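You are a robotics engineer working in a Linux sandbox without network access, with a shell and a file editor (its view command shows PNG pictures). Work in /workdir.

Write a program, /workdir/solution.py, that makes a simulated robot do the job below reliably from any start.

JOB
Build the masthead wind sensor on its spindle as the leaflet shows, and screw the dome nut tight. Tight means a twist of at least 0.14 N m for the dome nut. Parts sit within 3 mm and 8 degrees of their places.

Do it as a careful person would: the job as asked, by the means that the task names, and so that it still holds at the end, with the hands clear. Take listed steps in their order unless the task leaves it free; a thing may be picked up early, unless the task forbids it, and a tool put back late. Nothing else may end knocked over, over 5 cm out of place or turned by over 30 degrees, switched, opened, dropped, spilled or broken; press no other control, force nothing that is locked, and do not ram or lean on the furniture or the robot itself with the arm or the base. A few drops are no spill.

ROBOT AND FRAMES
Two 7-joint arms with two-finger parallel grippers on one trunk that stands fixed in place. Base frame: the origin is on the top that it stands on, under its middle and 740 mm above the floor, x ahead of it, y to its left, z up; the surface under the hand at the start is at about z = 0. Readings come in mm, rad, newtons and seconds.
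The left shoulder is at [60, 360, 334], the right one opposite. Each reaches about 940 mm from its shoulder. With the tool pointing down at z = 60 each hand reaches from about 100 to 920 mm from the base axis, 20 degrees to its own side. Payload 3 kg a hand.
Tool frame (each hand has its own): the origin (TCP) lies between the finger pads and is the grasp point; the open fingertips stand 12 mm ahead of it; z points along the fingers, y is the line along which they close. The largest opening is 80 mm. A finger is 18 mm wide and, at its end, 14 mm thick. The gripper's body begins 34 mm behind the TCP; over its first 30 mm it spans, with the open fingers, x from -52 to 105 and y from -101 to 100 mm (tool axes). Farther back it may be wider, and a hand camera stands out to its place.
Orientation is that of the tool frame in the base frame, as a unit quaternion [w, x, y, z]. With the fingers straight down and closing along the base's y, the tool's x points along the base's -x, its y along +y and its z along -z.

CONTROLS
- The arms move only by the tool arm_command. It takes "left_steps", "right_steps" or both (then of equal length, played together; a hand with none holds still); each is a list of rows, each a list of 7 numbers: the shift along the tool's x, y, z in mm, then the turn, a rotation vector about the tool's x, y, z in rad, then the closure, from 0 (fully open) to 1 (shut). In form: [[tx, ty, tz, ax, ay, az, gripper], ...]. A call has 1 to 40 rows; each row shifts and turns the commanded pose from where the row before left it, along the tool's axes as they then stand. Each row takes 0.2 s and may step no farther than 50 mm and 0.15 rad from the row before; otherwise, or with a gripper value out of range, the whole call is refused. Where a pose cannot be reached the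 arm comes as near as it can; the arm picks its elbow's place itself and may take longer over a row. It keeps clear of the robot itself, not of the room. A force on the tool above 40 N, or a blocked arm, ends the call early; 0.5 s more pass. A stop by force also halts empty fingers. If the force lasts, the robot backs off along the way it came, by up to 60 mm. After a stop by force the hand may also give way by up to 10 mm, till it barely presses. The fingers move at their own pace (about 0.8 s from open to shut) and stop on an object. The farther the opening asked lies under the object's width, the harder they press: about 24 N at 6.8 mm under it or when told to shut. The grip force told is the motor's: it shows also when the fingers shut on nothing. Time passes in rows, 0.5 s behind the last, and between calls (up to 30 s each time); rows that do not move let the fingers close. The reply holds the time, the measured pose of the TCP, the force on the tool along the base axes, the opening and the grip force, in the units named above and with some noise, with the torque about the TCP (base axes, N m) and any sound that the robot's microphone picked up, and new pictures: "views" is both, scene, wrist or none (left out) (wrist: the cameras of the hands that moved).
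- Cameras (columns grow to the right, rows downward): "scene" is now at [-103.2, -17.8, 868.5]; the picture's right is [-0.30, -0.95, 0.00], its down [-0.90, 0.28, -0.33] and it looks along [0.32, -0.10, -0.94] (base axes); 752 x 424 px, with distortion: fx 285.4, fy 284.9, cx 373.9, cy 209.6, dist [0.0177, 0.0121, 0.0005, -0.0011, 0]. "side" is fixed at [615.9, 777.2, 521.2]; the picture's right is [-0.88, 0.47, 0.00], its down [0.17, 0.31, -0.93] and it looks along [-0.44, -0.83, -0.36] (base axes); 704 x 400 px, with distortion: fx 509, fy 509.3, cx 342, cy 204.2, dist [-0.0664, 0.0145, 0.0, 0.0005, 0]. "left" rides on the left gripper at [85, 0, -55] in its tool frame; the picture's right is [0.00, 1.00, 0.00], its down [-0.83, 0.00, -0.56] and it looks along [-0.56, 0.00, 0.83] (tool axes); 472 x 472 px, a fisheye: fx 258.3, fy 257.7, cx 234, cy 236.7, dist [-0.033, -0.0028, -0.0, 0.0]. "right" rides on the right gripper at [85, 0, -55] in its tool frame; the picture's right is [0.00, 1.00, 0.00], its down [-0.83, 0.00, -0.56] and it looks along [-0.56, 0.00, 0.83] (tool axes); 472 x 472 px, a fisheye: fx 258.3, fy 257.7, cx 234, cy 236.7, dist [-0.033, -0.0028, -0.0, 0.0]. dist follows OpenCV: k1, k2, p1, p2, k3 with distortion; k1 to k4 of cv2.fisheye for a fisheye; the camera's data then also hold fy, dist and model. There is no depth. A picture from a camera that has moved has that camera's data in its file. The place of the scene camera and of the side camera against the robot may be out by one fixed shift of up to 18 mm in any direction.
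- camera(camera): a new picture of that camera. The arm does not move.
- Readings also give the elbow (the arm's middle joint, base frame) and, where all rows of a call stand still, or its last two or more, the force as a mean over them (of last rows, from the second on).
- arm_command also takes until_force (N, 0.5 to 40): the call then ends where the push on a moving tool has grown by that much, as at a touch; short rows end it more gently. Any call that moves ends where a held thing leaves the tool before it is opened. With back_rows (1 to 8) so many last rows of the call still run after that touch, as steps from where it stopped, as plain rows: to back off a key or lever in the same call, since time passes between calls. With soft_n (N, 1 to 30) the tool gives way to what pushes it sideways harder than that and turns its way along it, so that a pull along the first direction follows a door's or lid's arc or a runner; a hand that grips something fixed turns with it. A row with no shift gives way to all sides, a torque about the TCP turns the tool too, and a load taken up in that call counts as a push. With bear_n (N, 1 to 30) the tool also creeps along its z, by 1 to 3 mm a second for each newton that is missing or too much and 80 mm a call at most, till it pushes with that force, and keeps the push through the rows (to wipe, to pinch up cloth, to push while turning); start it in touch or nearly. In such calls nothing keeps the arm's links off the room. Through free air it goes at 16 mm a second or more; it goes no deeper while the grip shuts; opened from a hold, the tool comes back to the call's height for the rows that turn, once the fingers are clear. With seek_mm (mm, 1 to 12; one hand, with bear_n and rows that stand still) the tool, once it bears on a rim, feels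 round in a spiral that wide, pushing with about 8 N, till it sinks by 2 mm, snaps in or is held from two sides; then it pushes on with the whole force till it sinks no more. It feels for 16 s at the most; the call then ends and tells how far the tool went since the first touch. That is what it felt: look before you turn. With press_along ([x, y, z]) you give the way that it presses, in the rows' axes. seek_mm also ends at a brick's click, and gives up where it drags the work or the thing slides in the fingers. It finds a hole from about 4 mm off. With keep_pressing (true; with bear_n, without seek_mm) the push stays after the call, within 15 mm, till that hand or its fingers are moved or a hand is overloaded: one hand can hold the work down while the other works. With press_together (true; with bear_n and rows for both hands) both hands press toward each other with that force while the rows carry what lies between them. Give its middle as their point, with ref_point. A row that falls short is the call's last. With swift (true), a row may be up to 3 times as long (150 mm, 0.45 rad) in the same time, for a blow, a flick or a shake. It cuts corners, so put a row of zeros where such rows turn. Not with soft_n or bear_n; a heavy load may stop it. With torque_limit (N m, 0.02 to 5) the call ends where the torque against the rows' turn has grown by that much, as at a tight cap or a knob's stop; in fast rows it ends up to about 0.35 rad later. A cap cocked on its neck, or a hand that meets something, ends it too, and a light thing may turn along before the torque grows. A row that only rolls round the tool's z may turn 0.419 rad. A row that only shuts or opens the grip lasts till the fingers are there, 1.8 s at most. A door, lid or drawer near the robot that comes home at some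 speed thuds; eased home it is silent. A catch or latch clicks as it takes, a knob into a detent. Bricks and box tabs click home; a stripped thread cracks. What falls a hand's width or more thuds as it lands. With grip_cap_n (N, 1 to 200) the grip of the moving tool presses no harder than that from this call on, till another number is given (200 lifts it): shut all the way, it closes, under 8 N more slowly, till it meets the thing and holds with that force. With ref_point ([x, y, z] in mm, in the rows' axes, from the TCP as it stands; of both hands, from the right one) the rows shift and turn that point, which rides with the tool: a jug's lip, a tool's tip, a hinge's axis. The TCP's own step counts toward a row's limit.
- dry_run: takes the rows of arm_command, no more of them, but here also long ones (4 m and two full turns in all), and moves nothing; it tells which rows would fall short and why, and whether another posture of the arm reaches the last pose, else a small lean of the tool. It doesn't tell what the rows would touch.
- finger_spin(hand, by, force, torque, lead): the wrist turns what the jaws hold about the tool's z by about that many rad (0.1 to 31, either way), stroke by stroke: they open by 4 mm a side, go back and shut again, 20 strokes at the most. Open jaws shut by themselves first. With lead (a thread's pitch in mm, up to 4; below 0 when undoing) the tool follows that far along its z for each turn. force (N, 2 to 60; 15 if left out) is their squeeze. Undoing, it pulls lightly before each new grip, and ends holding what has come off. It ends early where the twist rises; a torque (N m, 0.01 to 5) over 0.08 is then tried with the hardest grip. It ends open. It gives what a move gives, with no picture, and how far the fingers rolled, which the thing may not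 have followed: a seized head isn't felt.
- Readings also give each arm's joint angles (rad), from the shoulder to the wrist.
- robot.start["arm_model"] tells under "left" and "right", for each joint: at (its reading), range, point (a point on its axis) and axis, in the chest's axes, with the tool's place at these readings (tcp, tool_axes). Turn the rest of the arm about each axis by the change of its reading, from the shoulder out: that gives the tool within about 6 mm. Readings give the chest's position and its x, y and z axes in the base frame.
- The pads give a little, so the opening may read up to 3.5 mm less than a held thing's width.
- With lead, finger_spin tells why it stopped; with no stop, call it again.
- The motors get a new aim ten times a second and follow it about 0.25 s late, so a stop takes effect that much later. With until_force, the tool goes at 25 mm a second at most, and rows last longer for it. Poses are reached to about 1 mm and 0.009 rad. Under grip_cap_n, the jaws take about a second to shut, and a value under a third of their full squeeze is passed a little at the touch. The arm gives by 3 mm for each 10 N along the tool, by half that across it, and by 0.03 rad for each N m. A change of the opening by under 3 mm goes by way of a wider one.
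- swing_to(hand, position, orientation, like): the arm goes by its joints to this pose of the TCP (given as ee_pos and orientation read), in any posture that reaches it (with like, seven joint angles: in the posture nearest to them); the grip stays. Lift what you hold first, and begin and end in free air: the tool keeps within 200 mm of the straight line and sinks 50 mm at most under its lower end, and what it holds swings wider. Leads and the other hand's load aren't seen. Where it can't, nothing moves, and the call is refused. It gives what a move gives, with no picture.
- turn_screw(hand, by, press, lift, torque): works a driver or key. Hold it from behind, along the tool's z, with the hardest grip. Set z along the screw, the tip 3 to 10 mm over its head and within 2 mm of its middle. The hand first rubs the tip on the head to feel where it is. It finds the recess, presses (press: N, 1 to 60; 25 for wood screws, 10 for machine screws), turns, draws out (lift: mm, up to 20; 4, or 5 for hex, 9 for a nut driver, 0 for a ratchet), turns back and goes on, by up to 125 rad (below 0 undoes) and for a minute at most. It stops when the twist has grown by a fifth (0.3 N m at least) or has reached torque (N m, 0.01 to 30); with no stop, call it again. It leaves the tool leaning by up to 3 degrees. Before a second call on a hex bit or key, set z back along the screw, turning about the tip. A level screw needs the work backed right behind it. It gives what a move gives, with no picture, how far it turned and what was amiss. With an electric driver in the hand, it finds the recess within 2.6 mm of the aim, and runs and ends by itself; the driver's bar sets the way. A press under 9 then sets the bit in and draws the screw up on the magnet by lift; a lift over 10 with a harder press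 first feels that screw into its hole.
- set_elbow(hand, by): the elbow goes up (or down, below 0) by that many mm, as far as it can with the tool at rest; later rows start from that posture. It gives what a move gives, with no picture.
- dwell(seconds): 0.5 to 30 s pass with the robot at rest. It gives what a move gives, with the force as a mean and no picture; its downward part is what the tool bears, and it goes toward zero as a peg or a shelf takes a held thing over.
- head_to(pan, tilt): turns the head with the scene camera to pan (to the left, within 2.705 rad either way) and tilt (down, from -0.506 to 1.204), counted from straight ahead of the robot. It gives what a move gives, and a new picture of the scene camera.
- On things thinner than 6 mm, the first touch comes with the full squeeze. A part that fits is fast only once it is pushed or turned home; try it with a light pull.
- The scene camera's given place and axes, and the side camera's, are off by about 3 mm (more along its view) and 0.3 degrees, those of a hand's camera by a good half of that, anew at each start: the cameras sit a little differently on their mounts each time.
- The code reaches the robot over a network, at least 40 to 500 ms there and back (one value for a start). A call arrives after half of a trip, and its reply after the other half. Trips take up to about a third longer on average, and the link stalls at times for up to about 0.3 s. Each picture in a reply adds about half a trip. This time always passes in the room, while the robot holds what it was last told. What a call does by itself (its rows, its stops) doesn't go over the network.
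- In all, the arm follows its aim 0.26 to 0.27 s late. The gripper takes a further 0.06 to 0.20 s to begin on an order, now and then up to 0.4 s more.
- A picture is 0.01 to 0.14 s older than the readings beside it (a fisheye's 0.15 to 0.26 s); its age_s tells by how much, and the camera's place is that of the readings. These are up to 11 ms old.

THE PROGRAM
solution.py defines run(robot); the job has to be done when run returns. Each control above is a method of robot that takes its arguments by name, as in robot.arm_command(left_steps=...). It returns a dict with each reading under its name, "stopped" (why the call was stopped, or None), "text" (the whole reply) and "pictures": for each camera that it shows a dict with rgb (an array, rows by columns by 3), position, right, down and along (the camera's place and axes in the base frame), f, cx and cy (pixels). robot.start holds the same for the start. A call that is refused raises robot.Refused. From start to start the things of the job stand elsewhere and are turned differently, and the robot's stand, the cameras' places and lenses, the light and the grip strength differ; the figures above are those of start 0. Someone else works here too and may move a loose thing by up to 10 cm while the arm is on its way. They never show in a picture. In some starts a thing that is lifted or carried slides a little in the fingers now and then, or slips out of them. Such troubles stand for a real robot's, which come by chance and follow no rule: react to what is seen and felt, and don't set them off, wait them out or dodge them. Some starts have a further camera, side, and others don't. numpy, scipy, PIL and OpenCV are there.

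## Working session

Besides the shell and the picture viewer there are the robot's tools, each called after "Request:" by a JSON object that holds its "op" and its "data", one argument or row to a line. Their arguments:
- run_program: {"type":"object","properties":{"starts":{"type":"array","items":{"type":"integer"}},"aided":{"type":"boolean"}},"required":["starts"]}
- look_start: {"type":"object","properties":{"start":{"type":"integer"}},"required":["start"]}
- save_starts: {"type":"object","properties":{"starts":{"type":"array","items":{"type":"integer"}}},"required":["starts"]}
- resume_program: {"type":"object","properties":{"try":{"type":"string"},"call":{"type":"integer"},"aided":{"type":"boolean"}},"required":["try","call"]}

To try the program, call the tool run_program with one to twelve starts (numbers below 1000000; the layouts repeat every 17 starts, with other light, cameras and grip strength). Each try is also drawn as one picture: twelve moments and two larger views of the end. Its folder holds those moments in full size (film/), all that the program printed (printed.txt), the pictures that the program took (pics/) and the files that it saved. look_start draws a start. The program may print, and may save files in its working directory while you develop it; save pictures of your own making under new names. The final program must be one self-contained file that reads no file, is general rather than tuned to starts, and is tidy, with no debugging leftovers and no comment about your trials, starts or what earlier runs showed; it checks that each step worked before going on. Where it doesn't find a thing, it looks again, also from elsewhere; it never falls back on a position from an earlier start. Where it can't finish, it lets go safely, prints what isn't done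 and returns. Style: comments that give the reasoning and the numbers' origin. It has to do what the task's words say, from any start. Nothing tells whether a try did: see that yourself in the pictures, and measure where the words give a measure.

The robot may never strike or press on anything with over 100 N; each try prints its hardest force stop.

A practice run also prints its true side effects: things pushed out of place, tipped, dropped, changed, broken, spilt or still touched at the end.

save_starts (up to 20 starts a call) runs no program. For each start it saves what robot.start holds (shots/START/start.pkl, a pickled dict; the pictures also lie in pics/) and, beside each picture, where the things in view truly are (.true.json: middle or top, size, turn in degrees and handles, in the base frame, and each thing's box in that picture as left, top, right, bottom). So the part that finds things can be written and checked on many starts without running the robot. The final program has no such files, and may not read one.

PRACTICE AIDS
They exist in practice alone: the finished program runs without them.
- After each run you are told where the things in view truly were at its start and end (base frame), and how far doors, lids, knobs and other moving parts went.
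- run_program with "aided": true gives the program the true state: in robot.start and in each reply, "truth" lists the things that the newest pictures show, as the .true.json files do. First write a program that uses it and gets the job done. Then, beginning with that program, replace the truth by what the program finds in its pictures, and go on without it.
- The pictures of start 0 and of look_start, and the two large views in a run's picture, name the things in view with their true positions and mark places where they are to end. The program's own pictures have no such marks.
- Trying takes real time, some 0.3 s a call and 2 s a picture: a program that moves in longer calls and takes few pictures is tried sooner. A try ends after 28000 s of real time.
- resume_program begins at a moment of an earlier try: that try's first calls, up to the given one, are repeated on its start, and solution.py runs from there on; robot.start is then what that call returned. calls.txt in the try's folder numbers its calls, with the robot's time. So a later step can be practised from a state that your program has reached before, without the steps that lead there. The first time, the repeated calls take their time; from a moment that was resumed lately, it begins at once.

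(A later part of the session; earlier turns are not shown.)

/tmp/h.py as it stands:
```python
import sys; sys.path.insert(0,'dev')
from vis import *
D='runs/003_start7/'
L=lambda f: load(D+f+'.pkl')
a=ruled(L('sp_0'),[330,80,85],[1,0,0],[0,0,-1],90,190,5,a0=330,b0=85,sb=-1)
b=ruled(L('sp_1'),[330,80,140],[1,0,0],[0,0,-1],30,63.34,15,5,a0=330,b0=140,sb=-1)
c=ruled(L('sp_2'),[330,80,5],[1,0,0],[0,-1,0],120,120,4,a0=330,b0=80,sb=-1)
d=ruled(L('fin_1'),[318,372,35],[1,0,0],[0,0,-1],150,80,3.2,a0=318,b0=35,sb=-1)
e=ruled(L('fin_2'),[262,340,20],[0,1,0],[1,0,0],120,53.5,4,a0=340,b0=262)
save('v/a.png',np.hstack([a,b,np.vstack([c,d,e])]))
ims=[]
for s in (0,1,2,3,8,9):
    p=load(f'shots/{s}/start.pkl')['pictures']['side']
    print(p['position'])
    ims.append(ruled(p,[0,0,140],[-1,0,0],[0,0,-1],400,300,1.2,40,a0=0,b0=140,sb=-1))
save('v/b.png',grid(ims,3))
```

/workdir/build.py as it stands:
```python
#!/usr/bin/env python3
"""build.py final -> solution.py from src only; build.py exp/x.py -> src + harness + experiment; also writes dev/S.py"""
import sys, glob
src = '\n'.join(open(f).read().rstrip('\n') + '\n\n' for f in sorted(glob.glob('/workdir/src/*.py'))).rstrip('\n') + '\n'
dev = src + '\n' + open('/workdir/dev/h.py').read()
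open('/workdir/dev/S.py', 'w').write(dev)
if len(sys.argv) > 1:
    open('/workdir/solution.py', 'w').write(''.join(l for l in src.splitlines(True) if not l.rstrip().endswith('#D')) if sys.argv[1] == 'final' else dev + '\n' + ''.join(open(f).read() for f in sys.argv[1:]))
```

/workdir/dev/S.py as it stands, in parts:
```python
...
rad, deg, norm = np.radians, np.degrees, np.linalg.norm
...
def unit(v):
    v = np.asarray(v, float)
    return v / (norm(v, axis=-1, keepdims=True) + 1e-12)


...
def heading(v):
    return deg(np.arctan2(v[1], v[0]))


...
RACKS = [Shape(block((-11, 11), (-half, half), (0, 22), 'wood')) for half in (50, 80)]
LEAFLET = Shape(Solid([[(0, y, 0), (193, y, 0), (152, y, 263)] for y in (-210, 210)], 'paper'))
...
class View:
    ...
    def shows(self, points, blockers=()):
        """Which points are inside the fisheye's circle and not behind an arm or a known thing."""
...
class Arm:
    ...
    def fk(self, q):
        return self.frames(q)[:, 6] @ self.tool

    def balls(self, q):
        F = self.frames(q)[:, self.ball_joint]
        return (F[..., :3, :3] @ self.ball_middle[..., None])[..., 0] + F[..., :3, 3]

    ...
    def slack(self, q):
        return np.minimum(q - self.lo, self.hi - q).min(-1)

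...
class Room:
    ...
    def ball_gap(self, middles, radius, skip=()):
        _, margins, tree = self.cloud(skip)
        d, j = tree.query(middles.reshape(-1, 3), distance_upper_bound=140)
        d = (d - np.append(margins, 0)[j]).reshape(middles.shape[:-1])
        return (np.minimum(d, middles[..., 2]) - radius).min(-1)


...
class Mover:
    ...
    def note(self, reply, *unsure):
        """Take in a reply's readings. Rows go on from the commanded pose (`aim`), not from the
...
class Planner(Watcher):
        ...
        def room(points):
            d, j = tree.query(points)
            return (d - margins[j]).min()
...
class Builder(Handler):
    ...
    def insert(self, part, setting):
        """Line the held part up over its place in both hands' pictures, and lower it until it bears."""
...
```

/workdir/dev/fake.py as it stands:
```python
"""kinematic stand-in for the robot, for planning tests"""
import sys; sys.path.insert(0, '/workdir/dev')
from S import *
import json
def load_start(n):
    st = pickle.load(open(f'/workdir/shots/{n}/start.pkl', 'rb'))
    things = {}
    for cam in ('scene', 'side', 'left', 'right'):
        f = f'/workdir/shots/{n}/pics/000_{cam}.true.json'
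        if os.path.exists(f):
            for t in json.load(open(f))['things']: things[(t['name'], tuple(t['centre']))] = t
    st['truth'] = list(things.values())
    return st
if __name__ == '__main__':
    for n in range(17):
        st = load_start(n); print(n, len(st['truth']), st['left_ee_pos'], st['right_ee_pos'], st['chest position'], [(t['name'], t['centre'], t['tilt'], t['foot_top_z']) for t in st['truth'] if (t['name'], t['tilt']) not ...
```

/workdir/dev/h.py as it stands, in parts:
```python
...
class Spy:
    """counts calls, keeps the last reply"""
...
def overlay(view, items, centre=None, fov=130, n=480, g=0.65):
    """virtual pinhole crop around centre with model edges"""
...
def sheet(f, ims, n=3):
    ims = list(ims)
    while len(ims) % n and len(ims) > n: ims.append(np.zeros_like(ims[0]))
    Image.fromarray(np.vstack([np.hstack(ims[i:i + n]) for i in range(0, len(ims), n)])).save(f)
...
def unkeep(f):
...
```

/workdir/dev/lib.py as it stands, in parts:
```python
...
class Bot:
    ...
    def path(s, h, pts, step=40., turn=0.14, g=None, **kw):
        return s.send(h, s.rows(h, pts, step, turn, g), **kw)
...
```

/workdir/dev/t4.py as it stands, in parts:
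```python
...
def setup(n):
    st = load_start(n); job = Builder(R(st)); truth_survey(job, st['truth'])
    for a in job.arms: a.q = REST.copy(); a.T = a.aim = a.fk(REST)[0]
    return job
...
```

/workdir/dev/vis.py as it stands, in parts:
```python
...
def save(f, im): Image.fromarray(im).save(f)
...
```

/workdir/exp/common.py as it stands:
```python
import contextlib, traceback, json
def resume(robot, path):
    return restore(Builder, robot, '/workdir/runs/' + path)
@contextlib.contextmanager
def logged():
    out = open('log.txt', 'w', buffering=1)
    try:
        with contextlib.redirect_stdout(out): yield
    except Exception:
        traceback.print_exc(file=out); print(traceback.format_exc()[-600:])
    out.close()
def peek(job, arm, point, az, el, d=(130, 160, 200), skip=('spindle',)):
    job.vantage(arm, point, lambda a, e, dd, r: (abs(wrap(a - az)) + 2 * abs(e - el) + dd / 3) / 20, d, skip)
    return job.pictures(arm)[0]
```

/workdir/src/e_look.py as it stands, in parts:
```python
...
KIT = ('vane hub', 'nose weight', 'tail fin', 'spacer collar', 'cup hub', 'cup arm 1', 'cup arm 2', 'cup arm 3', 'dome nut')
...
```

```bash
cd /workdir && python3 -c "
from PIL import Image
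a=Image.open('runs/025_start42/noseweight.png').crop((0,0,1600,640)); b=Image.open('runs/025_start37/cuparm1.png'); print(b.size)
c=Image.new('RGB',(1600,960)); c.paste(a,(0,0)); c.paste(b.crop((0,1600,1600,1920)),(0,640)); c.save('v/a.png')
"; cat > dev/t9.py <<'EOF'
import sys; sys.path.insert(0, '/workdir/dev')
from t4 import *
import re
job = setup(6); print(job.left.lo, job.left.hi)
for run in sys.argv[1:]:
  for l in open(f'/workdir/runs/{run}/log.txt'):
    if not l.startswith('REFUSED'): continue
    arm = job.left if ' left ' in l[:14] else job.right
    a, b, o = [np.array(x.split(), float) for x in re.findall(r'\[([^\]]*)\]', l)[-3:]]
    Q = np.linspace(a, b, 30); T = arm.fk(Q); P = T[:, :3, 3]
    off = norm(np.cross(P - P[0], unit(P[-1] - P[0])), axis=1).max()
    C, r = arm.balls(Q), arm.radius
    own = (norm(C[:, 12:, None] - C[:, None, :4], axis=-1) - r[12:, None] - r[:4]).min()
    print(P[0].round(), P[-1].round(), 'sink', (min(P[0, 2], P[-1, 2]) - P[:, 2].min()).round(), 'off', off.round(), 'z', T[0, :3, 2], T[-1, :3, 2], 'own', own.round(), 'slack', arm.slack(Q).min().round(2), 'dq', np.abs(b - a).max().round(2))
EOF
OMP_NUM_THREADS=1 python3 dev/t9.py 025_start40 025_start37
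```

```text
(1600, 2560)
[-2.86 -1.73 -2.86  0.1  -2.86 -0.58 -3.65] [2.86 1.73 2.86 3.04 2.86 3.12 2.08]
[283. 371.  79.] [414. 241. 174.] sink 0.0 off 22.0 z [-0.06  0.   -1.  ] [ 0.37 -0.48 -0.79] own 63.0 slack 0.13 dq 0.92
[427. 299. 212.] [463. 183. 355.] sink 0.0 off 18.0 z [ 0.5  -0.29 -0.82] [ 0.6  -0.62 -0.51] own 80.0 slack 0.29 dq 0.98
[424. 297. 270.] [459. 205. 459.] sink 0.0 off 26.0 z [ 0.49 -0.29 -0.82] [ 0.74 -0.57 -0.36] own 105.0 slack 0.02 dq 1.0
[424. 297. 270.] [501. 294. 186.] sink 0.0 off 14.0 z [ 0.49 -0.29 -0.82] [ 0.47 -0.23 -0.85] own 105.0 slack 0.02 dq 0.73
[427. 297. 331.] [524. 314. 202.] sink 0.0 off 14.0 z [ 0.5  -0.3  -0.82] [ 0.55 -0.17 -0.82] own 136.0 slack 0.01 dq 0.78
[427. 297. 331.] [533. 318. 186.] sink 0.0 off 9.0 z [ 0.5  -0.3  -0.82] [ 0.5  -0.28 -0.82] own 136.0 slack 0.01 dq 1.01
[427. 297. 331.] [508. 319. 192.] sink 1.0 off 19.0 z [ 0.5  -0.3  -0.82] [ 0.54  0.11 -0.84] own 136.0 slack 0.01 dq 0.82
[425. 228. 204.] [456. 358.  69.] sink 0.0 off 60.0 z [ 0.41 -0.18 -0.89] [-0.   -0.01 -1.  ] own 115.0 slack 0.25 dq 1.04
[425. 230. 263.] [524. 272. 195.] sink 0.0 off 11.0 z [ 0.41 -0.18 -0.9 ] [ 0.48 -0.23 -0.85] own 130.0 slack 0.01 dq 0.89
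[382. 265. 170.] [458. 357.  70.] sink 0.0 off 46.0 z [ 0.36 -0.45 -0.82] [ 0. -0. -1.] own 53.0 slack 0.16 dq 1.0
[382. 265. 170.] [493. 309. 191.] sink 0.0 off 13.0 z [ 0.36 -0.45 -0.82] [ 0.42 -0.25 -0.87] own 53.0 slack 0.16 dq 0.8
[382. 265. 170.] [493. 247. 245.] sink 0.0 off 9.0 z [ 0.36 -0.45 -0.82] [ 0.34 -0.54 -0.77] own 53.0 slack 0.16 dq 1.06
[504. 359. 288.] [558. 348. 229.] sink 0.0 off 22.0 z [ 0.65 -0.09 -0.75] [ 0.55 -0.12 -0.83] own 147.0 slack 0.24 dq 0.86
[504. 359. 288.] [566. 300. 305.] sink 0.0 off 28.0 z [ 0.65 -0.09 -0.75] [ 0.54 -0.41 -0.74] own 147.0 slack 0.24 dq 1.12
[465. 364. 334.] [568. 240. 492.] sink 0.0 off 45.0 z [ 0.66 -0.09 -0.75] [ 0.57 -0.69 -0.44] own 123.0 slack 0.01 dq 1.13
[465. 364. 334.] [552. 290. 339.] sink 0.0 off 34.0 z [ 0.66 -0.09 -0.75] [ 0.72 -0.23 -0.65] own 123.0 slack 0.01 dq 0.98
[465. 364. 334.] [511. 408. 357.] sink 0.0 off 5.0 z [ 0.66 -0.09 -0.75] [ 0.8  -0.16 -0.58] own 123.0 slack 0.01 dq 1.01
[465. 364. 334.] [556. 396. 356.] sink 0.0 off 11.0 z [ 0.66 -0.09 -0.75] [ 0.81 -0.03 -0.59] own 123.0 slack 0.01 dq 0.87
[465. 364. 334.] [494. 333. 336.] sink 0.0 off 31.0 z [ 0.66 -0.09 -0.75] [ 0.73 -0.34 -0.6 ] own 100.0 slack 0.01 dq 1.06
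[465. 364. 334.] [496. 360. 311.] sink 0.0 off 22.0 z [ 0.66 -0.09 -0.75] [ 0.72 -0.41 -0.55] own 98.0 slack 0.01 dq 0.87
[465. 364. 334.] [520. 453. 313.] sink 0.0 off 21.0 z [ 0.66 -0.09 -0.75] [ 0.74 -0.19 -0.65] own 123.0 slack 0.01 dq 0.86
[465. 364. 334.] [512. 247. 331.] sink 0.0 off 38.0 z [ 0.66 -0.09 -0.75] [ 0.56 -0.53 -0.63] own 123.0 slack 0.01 dq 0.94
[465. 364. 334.] [503. 341. 253.] sink 0.0 off 20.0 z [ 0.66 -0.09 -0.75] [ 0.61 -0.43 -0.67] own 122.0 slack 0.01 dq 0.66
[465. 364. 334.] [606. 364. 468.] sink 0.0 off 18.0 z [ 0.66 -0.09 -0.75] [ 0.82 -0.3  -0.48] own 123.0 slack 0.01 dq 1.1
[465. 364. 334.] [548. 497. 364.] sink 0.0 off 31.0 z [ 0.66 -0.09 -0.75] [ 0.78 -0.44 -0.45] own 123.0 slack 0.01 dq 1.02
[465. 364. 334.] [648. 305. 579.] sink 0.0 off 39.0 z [ 0.66 -0.09 -0.75] [ 0.59 -0.79 -0.17] own 123.0 slack 0.01 dq 1.2
[465. 364. 334.] [563. 211. 363.] sink 0.0 off 60.0 z [ 0.66 -0.09 -0.75] [ 0.37 -0.7  -0.61] own 123.0 slack 0.01 dq 1.17
[419. 453. 233.] [580. 468. 339.] sink 0.0 off 33.0 z [ 0.57 -0.22 -0.79] [ 0.74 -0.43 -0.52] own 94.0 slack 0.14 dq 1.0
[396. 230.  69.] [397. 228. 209.] sink 0.0 off 17.0 z [ 0.29 -0.08 -0.95] [ 0.29 -0.08 -0.95] own 129.0 slack 0.0 dq 0.75
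```

View /workdir/v/a.png

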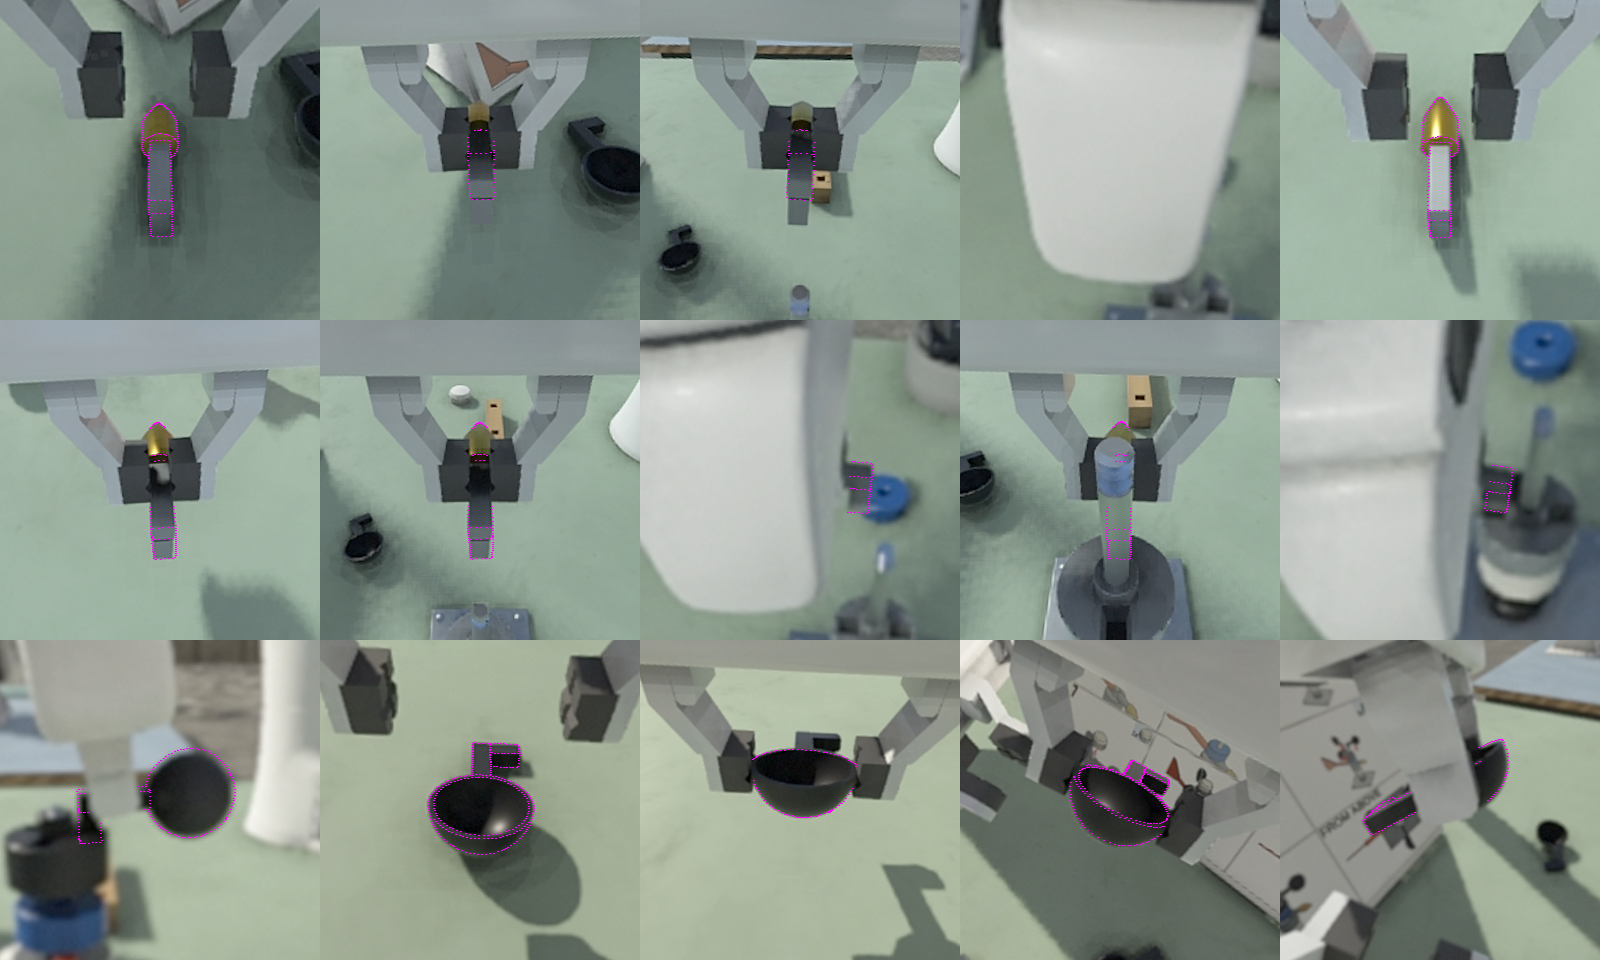

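```bash
cd /workdir && cat > dev/t9.py <<'EOF'
import sys; sys.path.insert(0, '/workdir/dev')
from t4 import *
import re
job = setup(6)
def report(tag, arm, a, b):
    Q = np.linspace(a, b, 30)
    C, r = arm.balls(Q), arm.radius
    D = (norm(C[:, 8:, None] - C[:, None, :5], axis=-1) - r[8:, None] - r[:5]).min(0)
    print(tag, 'q4', Q[[0, -1], 3], 'q5', Q[[0, -1], 4], 'q6', Q[[0, -1], 5], 'forearm 9..13 vs shoulder', D[1:6].min(1).round(), D[1:6].argmin(1), 'foot', job.room.ball_gap(C[:, 8:17], r[8:17], ('stand', 'head', 'leaflet', 'racks', 'base', 'spindle') + KIT).min().round())
ok = []
for run in sys.argv[1:]:
  for l in open(f'/workdir/runs/{run}/log.txt'):
    if not l.startswith('REFUSED'): continue
    arm = job.left if ' left ' in l[:14] else job.right
    a, b, o = [np.array(x.split(), float) for x in re.findall(r'\[([^\]]*)\]', l)[-3:]]
    report('no ', arm, a, b); ok.append(a)
for a in np.unique(ok, axis=0): report('yes', job.left, a, a)
EOF
OMP_NUM_THREADS=1 python3 dev/t9.py 025_start40
```

```text
no  q4 [2.8  2.79] q5 [2.2  1.89] q6 [-0.45 -0.08] forearm 9..13 vs shoulder [107. 153. 172. 162.  99.] [3 0 0 0 0] foot 190.0
no  q4 [2.75 2.75] q5 [2.12 1.77] q6 [-0.19  0.22] forearm 9..13 vs shoulder [114. 177. 197. 190. 134.] [3 0 0 0 0] foot 294.0
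no  q4 [2.69 2.71] q5 [2.05 1.69] q6 [-0.56 -0.03] forearm 9..13 vs shoulder [120. 191. 214. 207. 148.] [3 0 0 0 0] foot 353.0
no  q4 [2.69 2.66] q5 [2.05 1.57] q6 [-0.56 -0.02] forearm 9..13 vs shoulder [121. 191. 214. 207. 148.] [3 0 0 0 0] foot 274.0
no  q4 [2.48 2.56] q5 [2.62 1.84] q6 [-0.57 -0.03] forearm 9..13 vs shoulder [137. 214. 248. 251. 187.] [3 3 0 0 0] foot 286.0
no  q4 [2.48 2.58] q5 [2.62 1.61] q6 [-0.57  0.12] forearm 9..13 vs shoulder [135. 214. 244. 237. 168.] [3 3 0 0 0] foot 270.0
no  q4 [2.48 2.54] q5 [2.62 1.97] q6 [-0.57 -0.16] forearm 9..13 vs shoulder [139. 214. 248. 246. 183.] [3 3 0 0 0] foot 278.0
no  q4 [2.59 2.61] q5 [2.28 1.24] q6 [-0.33  0.67] forearm 9..13 vs shoulder [131. 206. 230. 227. 162.] [3 0 0 0 0] foot 181.0
no  q4 [2.52 2.62] q5 [2.29 1.4 ] q6 [-0.57 -0.04] forearm 9..13 vs shoulder [131. 208. 234. 227. 158.] [3 0 0 0 0] foot 283.0
no  q4 [2.88 2.65] q5 [1.87 0.93] q6 [-0.18  0.42] forearm 9..13 vs shoulder [ 99. 142. 159. 148.  83.] [3 0 0 0 0] foot 182.0
no  q4 [2.88 2.77] q5 [1.87 1.07] q6 [-0.18  0.05] forearm 9..13 vs shoulder [ 99. 142. 159. 148.  83.] [3 0 0 0 0] foot 253.0
no  q4 [2.88 2.76] q5 [1.87 0.81] q6 [-0.18  0.26] forearm 9..13 vs shoulder [ 99. 142. 159. 148.  83.] [3 0 0 0 0] foot 253.0
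no  q4 [2.57 2.61] q5 [2.   1.14] q6 [-0.29 -0.01] forearm 9..13 vs shoulder [131. 216. 259. 255. 192.] [3 3 0 0 0] foot 314.0
no  q4 [2.57 2.6 ] q5 [2.   0.88] q6 [-0.29  0.21] forearm 9..13 vs shoulder [130. 212. 253. 248. 186.] [3 3 0 0 0] foot 360.0
no  q4 [2.6  2.45] q5 [2.01 0.88] q6 [-0.57  0.38] forearm 9..13 vs shoulder [132. 217. 249. 245. 185.] [3 3 0 0 0] foot 406.0
no  q4 [2.6  2.68] q5 [2.01 1.03] q6 [-0.57 -0.17] forearm 9..13 vs shoulder [122. 205. 246. 239. 173.] [3 3 0 0 0] foot 385.0
no  q4 [2.6  2.82] q5 [2.01 1.  ] q6 [-0.57 -0.16] forearm 9..13 vs shoulder [105. 179. 203. 193. 126.] [3 2 0 0 0] foot 396.0
no  q4 [2.6  2.66] q5 [2.01 1.14] q6 [-0.57 -0.39] forearm 9..13 vs shoulder [125. 210. 239. 232. 164.] [3 3 0 0 0] foot 395.0
no  q4 [2.6  2.89] q5 [2.01 0.95] q6 [-0.57 -0.13] forearm 9..13 vs shoulder [ 96. 160. 178. 167. 100.] [3 0 0 0 0] foot 382.0
no  q4 [2.6  2.85] q5 [2.01 1.14] q6 [-0.57 -0.16] forearm 9..13 vs shoulder [102. 159. 178. 167.  98.] [3 0 0 0 0] foot 351.0
no  q4 [2.6  2.73] q5 [2.01 1.15] q6 [-0.57 -0.  ] forearm 9..13 vs shoulder [117. 198. 222. 213. 145.] [3 0 0 0 0] foot 369.0
no  q4 [2.6  2.74] q5 [2.01 1.07] q6 [-0.57  0.11] forearm 9..13 vs shoulder [115. 196. 223. 214. 147.] [3 2 0 0 0] foot 384.0
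no  q4 [2.6  2.76] q5 [2.01 1.35] q6 [-0.57 -0.04] forearm 9..13 vs shoulder [114. 180. 202. 192. 122.] [3 0 0 0 0] foot 313.0
no  q4 [2.6  2.47] q5 [2.01 0.91] q6 [-0.57  0.05] forearm 9..13 vs shoulder [132. 217. 249. 245. 185.] [3 3 0 0 0] foot 406.0
no  q4 [2.6  2.58] q5 [2.01 0.99] q6 [-0.57  0.31] forearm 9..13 vs shoulder [132. 217. 245. 240. 177.] [3 3 0 0 0] foot 387.0
no  q4 [2.6 2.1] q5 [2.01 1.14] q6 [-0.57  0.63] forearm 9..13 vs shoulder [132. 217. 249. 245. 185.] [3 3 0 0 0] foot 406.0
no  q4 [2.6  2.46] q5 [2.01 1.07] q6 [-0.57  0.6 ] forearm 9..13 vs shoulder [132. 217. 249. 245. 185.] [3 3 0 0 0] foot 406.0
no  q4 [2.66 2.5 ] q5 [2.19 1.19] q6 [-0.42  0.33] forearm 9..13 vs shoulder [124. 188. 211. 205. 149.] [3 0 0 0 0] foot 311.0
yes q4 [2.57 2.57] q5 [2. 2.] q6 [-0.29 -0.29] forearm 9..13 vs shoulder [135. 221. 259. 255. 196.] [3 3 0 0 0] foot 360.0
yes q4 [2.66 2.66] q5 [2.19 2.19] q6 [-0.42 -0.42] forearm 9..13 vs shoulder [124. 188. 211. 205. 149.] [3 0 0 0 0] foot 311.0
yes q4 [2.6 2.6] q5 [2.01 2.01] q6 [-0.57 -0.57] forearm 9..13 vs shoulder [132. 217. 249. 245. 185.] [3 3 0 0 0] foot 406.0
yes q4 [2.48 2.48] q5 [2.62 2.62] q6 [-0.57 -0.57] forearm 9..13 vs shoulder [140. 214. 248. 251. 220.] [3 3 0 0 0] foot 414.0
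yes q4 [2.75 2.75] q5 [2.12 2.12] q6 [-0.19 -0.19] forearm 9..13 vs shoulder [114. 177. 197. 190. 134.] [3 0 0 0 0] foot 294.0
yes q4 [2.69 2.69] q5 [2.05 2.05] q6 [-0.56 -0.56] forearm 9..13 vs shoulder [121. 191. 214. 207. 148.] [3 0 0 0 0] foot 353.0
yes q4 [2.88 2.88] q5 [1.87 1.87] q6 [-0.18 -0.18] forearm 9..13 vs shoulder [ 99. 142. 159. 148.  83.] [3 0 0 0 0] foot 253.0
yes q4 [2.59 2.59] q5 [2.28 2.28] q6 [-0.33 -0.33] forearm 9..13 vs shoulder [131. 206. 230. 227. 177.] [3 0 0 0 0] foot 299.0
yes q4 [2.52 2.52] q5 [2.29 2.29] q6 [-0.57 -0.57] forearm 9..13 vs shoulder [139. 220. 250. 249. 199.] [3 3 0 0 0] foot 358.0
yes q4 [2.8 2.8] q5 [2.2 2.2] q6 [-0.45 -0.45] forearm 9..13 vs shoulder [107. 155. 174. 164. 101.] [3 0 0 0 0] foot 190.0
```

```bash
cd /workdir && sed -n '215,240p' runs/025_start40/calls.txt | tr '\n' ';'; cat > exp/x14.py <<'EOF'
def run(robot):
    job = Builder(Spy(robot)) if 'arm_model' in robot.start else None
    if job is None:
        job = resume(robot, '025_start40/ck_noseweight.pkl'); job.note(job.robot.dwell(seconds=0.5), *job.arms)
    arm = job.left; q0 = arm.q.copy(); print('q0', q0, arm.T[:3, 3])
    def sw(q, like=True):
        T = arm.fk(q)[0]; x, y, z, w = Rotation.from_matrix(T[:3, :3]).as_quat()
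        try:
            r = job.note(robot.swing_to(hand='left', position=T[:3, 3].tolist(), orientation=[w, x, y, z], **({'like': list(map(float, q))} if like else {})))
            print('ok ', np.array(q), '->', arm.q, 't', r['clock']); return True
        except robot.Refused as why:
            print('NO ', np.array(q), like); return False
    a = np.array([1.11, -0.45, -0.8, 2.75, 2.12, -0.19, -1.42]); b = np.array([0.61, -0.57, -0.12, 2.75, 1.77, 0.22, -0.44])
    sw(a)
    sw(b) and sw(a)
    for s in np.linspace(0.1, 1, 10): sw(a + s * (b - a))
    sw(a)
    for j in (4, 5, 6):
        for s in (0.5, 1):
            q = a.copy(); q[j] += s * (b - a)[j]; sw(q) and sw(a)
    sw(b, False)
EOF
python3 build.py exp/common.py exp/x14.py
```

```text
215 460.6 s dwell;216 460.7 s camera;217 460.9 s camera;218 465.9 s swing_to;219 468.0 s swing_to;220 470.0 s swing_to;221 471.5 s arm_command;222 473.8 s swing_to;223 476.0 s swing_to;224 478.2 s swing_to;225 479.3 s dwell;226 479.4 s camera;227 480.5 s arm_command;228 483.1 s arm_command;229 484.2 s arm_command;230 485.6 s arm_command;231 486.8 s dwell;232 486.9 s camera;233 490.2 s swing_to;234 492.7 s swing_to;235 494.3 s swing_to;236 496.8 s swing_to;237 499.8 s swing_to;238 501.6 s swing_to;239 503.3 s swing_to;240 506.7 s swing_to;
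```

Request:
{"op": "resume_program", "data": {
  "try": "025_start40",
  "call": 231,
  "aided": true
}}

```text
start 40: the program ran to its end; ended at 513 s after 24 calls; force stops 0; side effects: wind tail is still touched; picture: runs/026_start40/film.png
truly, at the start (base frame, mm): vane hub middle [364.0, -113.0, 15.0], turned -174.0 degrees; spacer collar middle [199.0, 121.0, 8.0], turned -1.0 degrees; cup hub middle [411.0, 134.0, 15.0], turned 83.0 degrees; tail fin middle [318.0, 372.0, 34.0], turned 0.0 degrees; nose weight middle [365.0, -46.0, 7.0], turned 11.0 degrees; cup arm middle [494.0, -260.0, 7.0], turned 151.0 degrees; cup arm middle [327.0, -8.0, 7.0], turned 15.0 degrees; cup arm middle [365.0, -303.0, 7.0], turned -50.0 degrees; dome nut middle [214.0, -144.0, 11.0], turned -40.0 degrees; leaflet middle [583.0, -3.0, 133.0], turned -94.0 degrees
truly, at the end (base frame, mm): vane hub middle [320.0, 80.0, 77.0], turned -89.0 degrees; spacer collar middle [199.0, 121.0, 8.0], turned -1.0 degrees; cup hub middle [411.0, 134.0, 15.0], turned 83.0 degrees; tail fin middle [486.0, 206.0, 357.0], turned 44.0 degrees; nose weight middle [320.0, 42.0, 79.0], turned -89.0 degrees; cup arm middle [494.0, -260.0, 7.0], turned 151.0 degrees; cup arm middle [530.0, -330.0, 7.0], turned -59.0 degrees; cup arm middle [365.0, -303.0, 7.0], turned -50.0 degrees; dome nut middle [214.0, -144.0, 11.0], turned -40.0 degrees; leaflet middle [583.0, -3.0, 133.0], turned -94.0 degrees
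q0 [ 2.07 -0.39 -1.89  2.79  2.21 -0.45 -2.08] [285.2 372.2  78.7]
ok  [ 1.11 -0.45 -0.8   2.75  2.12 -0.19 -1.42] -> [ 1.1  -0.45 -0.8   2.75  2.12 -0.18 -1.42] t 487.9
NO  [ 0.61 -0.57 -0.12  2.75  1.77  0.22 -0.44] True
ok  [ 1.06 -0.46 -0.73  2.75  2.08 -0.15 -1.32] -> [ 1.04 -0.46 -0.7   2.77  2.01 -0.14 -1.23] t 489.1
ok  [ 1.01 -0.47 -0.66  2.75  2.05 -0.11 -1.22] -> [ 0.97 -0.47 -0.62  2.77  1.98 -0.09 -1.13] t 490.1
ok  [ 0.96 -0.49 -0.6   2.75  2.02 -0.07 -1.13] -> [ 0.91 -0.47 -0.54  2.77  1.95 -0.04 -1.04] t 491.0
ok  [ 0.91 -0.5  -0.53  2.75  1.98 -0.03 -1.03] -> [ 0.85 -0.48 -0.46  2.76  1.94  0.   -0.97] t 492.0
ok  [ 0.86 -0.51 -0.46  2.75  1.95  0.02 -0.93] -> [ 0.79 -0.5  -0.39  2.76  1.92  0.05 -0.89] t 492.9
ok  [ 0.81 -0.52 -0.39  2.75  1.91  0.06 -0.83] -> [ 0.8  -0.52 -0.38  2.74  1.93  0.06 -0.85] t 493.9
ok  [ 0.76 -0.53 -0.32  2.75  1.88  0.1  -0.73] -> [ 0.76 -0.53 -0.32  2.75  1.88  0.1  -0.74] t 494.9
ok  [ 0.71 -0.55 -0.26  2.75  1.84  0.14 -0.64] -> [ 0.68 -0.54 -0.23  2.75  1.86  0.15 -0.65] t 495.9
ok  [ 0.66 -0.56 -0.19  2.75  1.8   0.18 -0.54] -> [ 0.67 -0.56 -0.2   2.75  1.8   0.17 -0.54] t 496.8
ok  [ 0.61 -0.57 -0.12  2.75  1.77  0.22 -0.44] -> [ 0.58 -0.57 -0.09  2.75  1.78  0.23 -0.44] t 497.8
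NO  [ 1.11 -0.45 -0.8   2.75  2.12 -0.19 -1.42] True
NO  [ 1.11 -0.45 -0.8   2.75  1.95 -0.19 -1.42] True
NO  [ 1.11 -0.45 -0.8   2.75  1.77 -0.19 -1.42] True
ok  [ 1.11 -0.45 -0.8   2.75  2.12  0.02 -1.42] -> [ 1.04 -0.43 -0.73  2.77  2.05  0.04 -1.33] t 500.4
ok  [ 1.11 -0.45 -0.8   2.75  2.12 -0.19 -1.42] -> [ 1.14 -0.48 -0.81  2.79  1.95 -0.21 -1.24] t 501.6
ok  [ 1.11 -0.45 -0.8   2.75  2.12  0.22 -1.42] -> [ 1.05 -0.43 -0.74  2.76  2.1   0.25 -1.38] t 503.0
ok  [ 1.11 -0.45 -0.8   2.75  2.12 -0.19 -1.42] -> [ 1.1  -0.45 -0.78  2.77  2.05 -0.18 -1.34] t 504.5
ok  [ 1.11 -0.45 -0.8   2.75  2.12 -0.19 -0.93] -> [ 1.13 -0.45 -0.84  2.72  2.24 -0.19 -1.08] t 505.8
ok  [ 1.11 -0.45 -0.8   2.75  2.12 -0.19 -1.42] -> [ 1.1  -0.46 -0.77  2.78  1.99 -0.19 -1.27] t 507.1
ok  [ 1.11 -0.45 -0.8   2.75  2.12 -0.19 -0.44] -> [ 1.13 -0.46 -0.82  2.75  2.08 -0.2  -0.41] t 509.2
ok  [ 1.11 -0.45 -0.8   2.75  2.12 -0.19 -1.42] -> [ 1.13 -0.46 -0.8   2.77  2.02 -0.2  -1.32] t 511.3
ok  [ 0.61 -0.57 -0.12  2.75  1.77  0.22 -0.44] -> [ 1.23 -0.68 -0.68  2.61  2.16 -0.11 -1.04] t 512.8
```

```bash
cd /workdir
ls runs/025_start40/*.pkl | xargs -n1 basename | tr '\n' ' '; cat > dev/t10.py <<'EOF'
import sys; sys.path.insert(0, '/workdir/dev')
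from t4 import *
d = unkeep(sys.argv[1]); vs = d['vs']; p = np.array([float(sys.argv[2]), float(sys.argv[3]), 8.])
fix = list(zip([LEAFLET] + RACKS[::-1], d['fix']))
print('leaflet', d['fix'][0][:3, 3], heading(d['fix'][0][:3, 0]))
ims = []
for v in vs:
    print(v.T[:3, 3].round(), v.shows(p[None], fix), v.shows(p[None]))
    if v.shows(p[None])[0]: ims.append(overlay(v, [(LEAFLET, d['fix'][0])], p, 200, 400))
sheet('/workdir/v/a.png', ims, 4)
EOF
OMP_NUM_THREADS=1 python3 dev/t10.py runs/025_start40/v0036_search.pkl 494 -260 2>&1 || true
```

```text
ck_end.pkl ck_noseweight.pkl ck_prepared.pkl ck_survey.pkl ck_vanehub.pkl v0036_search.pkl v0077_inspect.pkl v0088_inspect.pkl v0093_hover.pkl v0099_held.pkl v0114_inspect.pkl v0123_inspect.pkl v0146_search.pkl v0155_inspect.pkl v0162_hover.pkl v0168_held.pkl v0174_held.pkl v0178_held.pkl v0185_placed.pkl v0193_hover.pkl v0199_held.pkl v0206_held.pkl v0210_held.pkl v0217_placed.pkl v0226_hover.pkl v0232_held.pkl leaflet [486.42   3.8   -0.  ] -3.6917334237113772
[376. 150. 268.] [False] [False]
[257. 400. 269.] [False] [False]
[153. 146. 269.] [False] [False]
[ 376. -151.  269.] [False] [False]
[ 256. -400.  269.] [ True] [ True]
[ 153. -146.  269.] [ True] [ True]
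```

View /workdir/v/a.png

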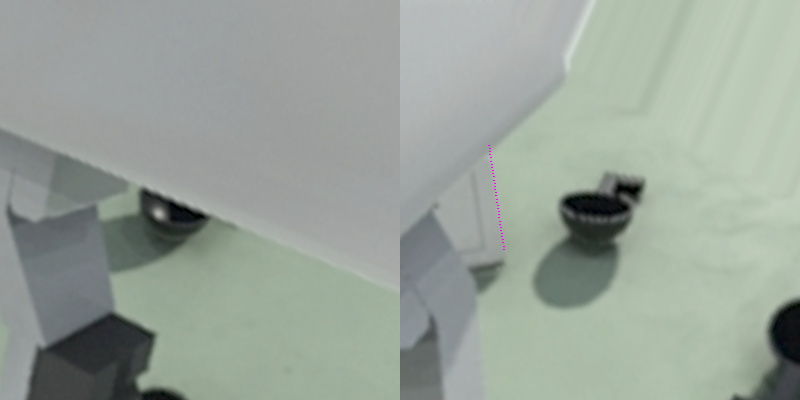

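```bash
cd /workdir && python3 - <<'EOF'
import sys; sys.path.insert(0, '/workdir/dev')
from t4 import *
d = unkeep('runs/025_start40/v0036_search.pkl'); vs = d['vs']
sheet('v/b.png', [v.rgb for v in vs[3:]], 3)
EOF
```

```text
(no output)
```

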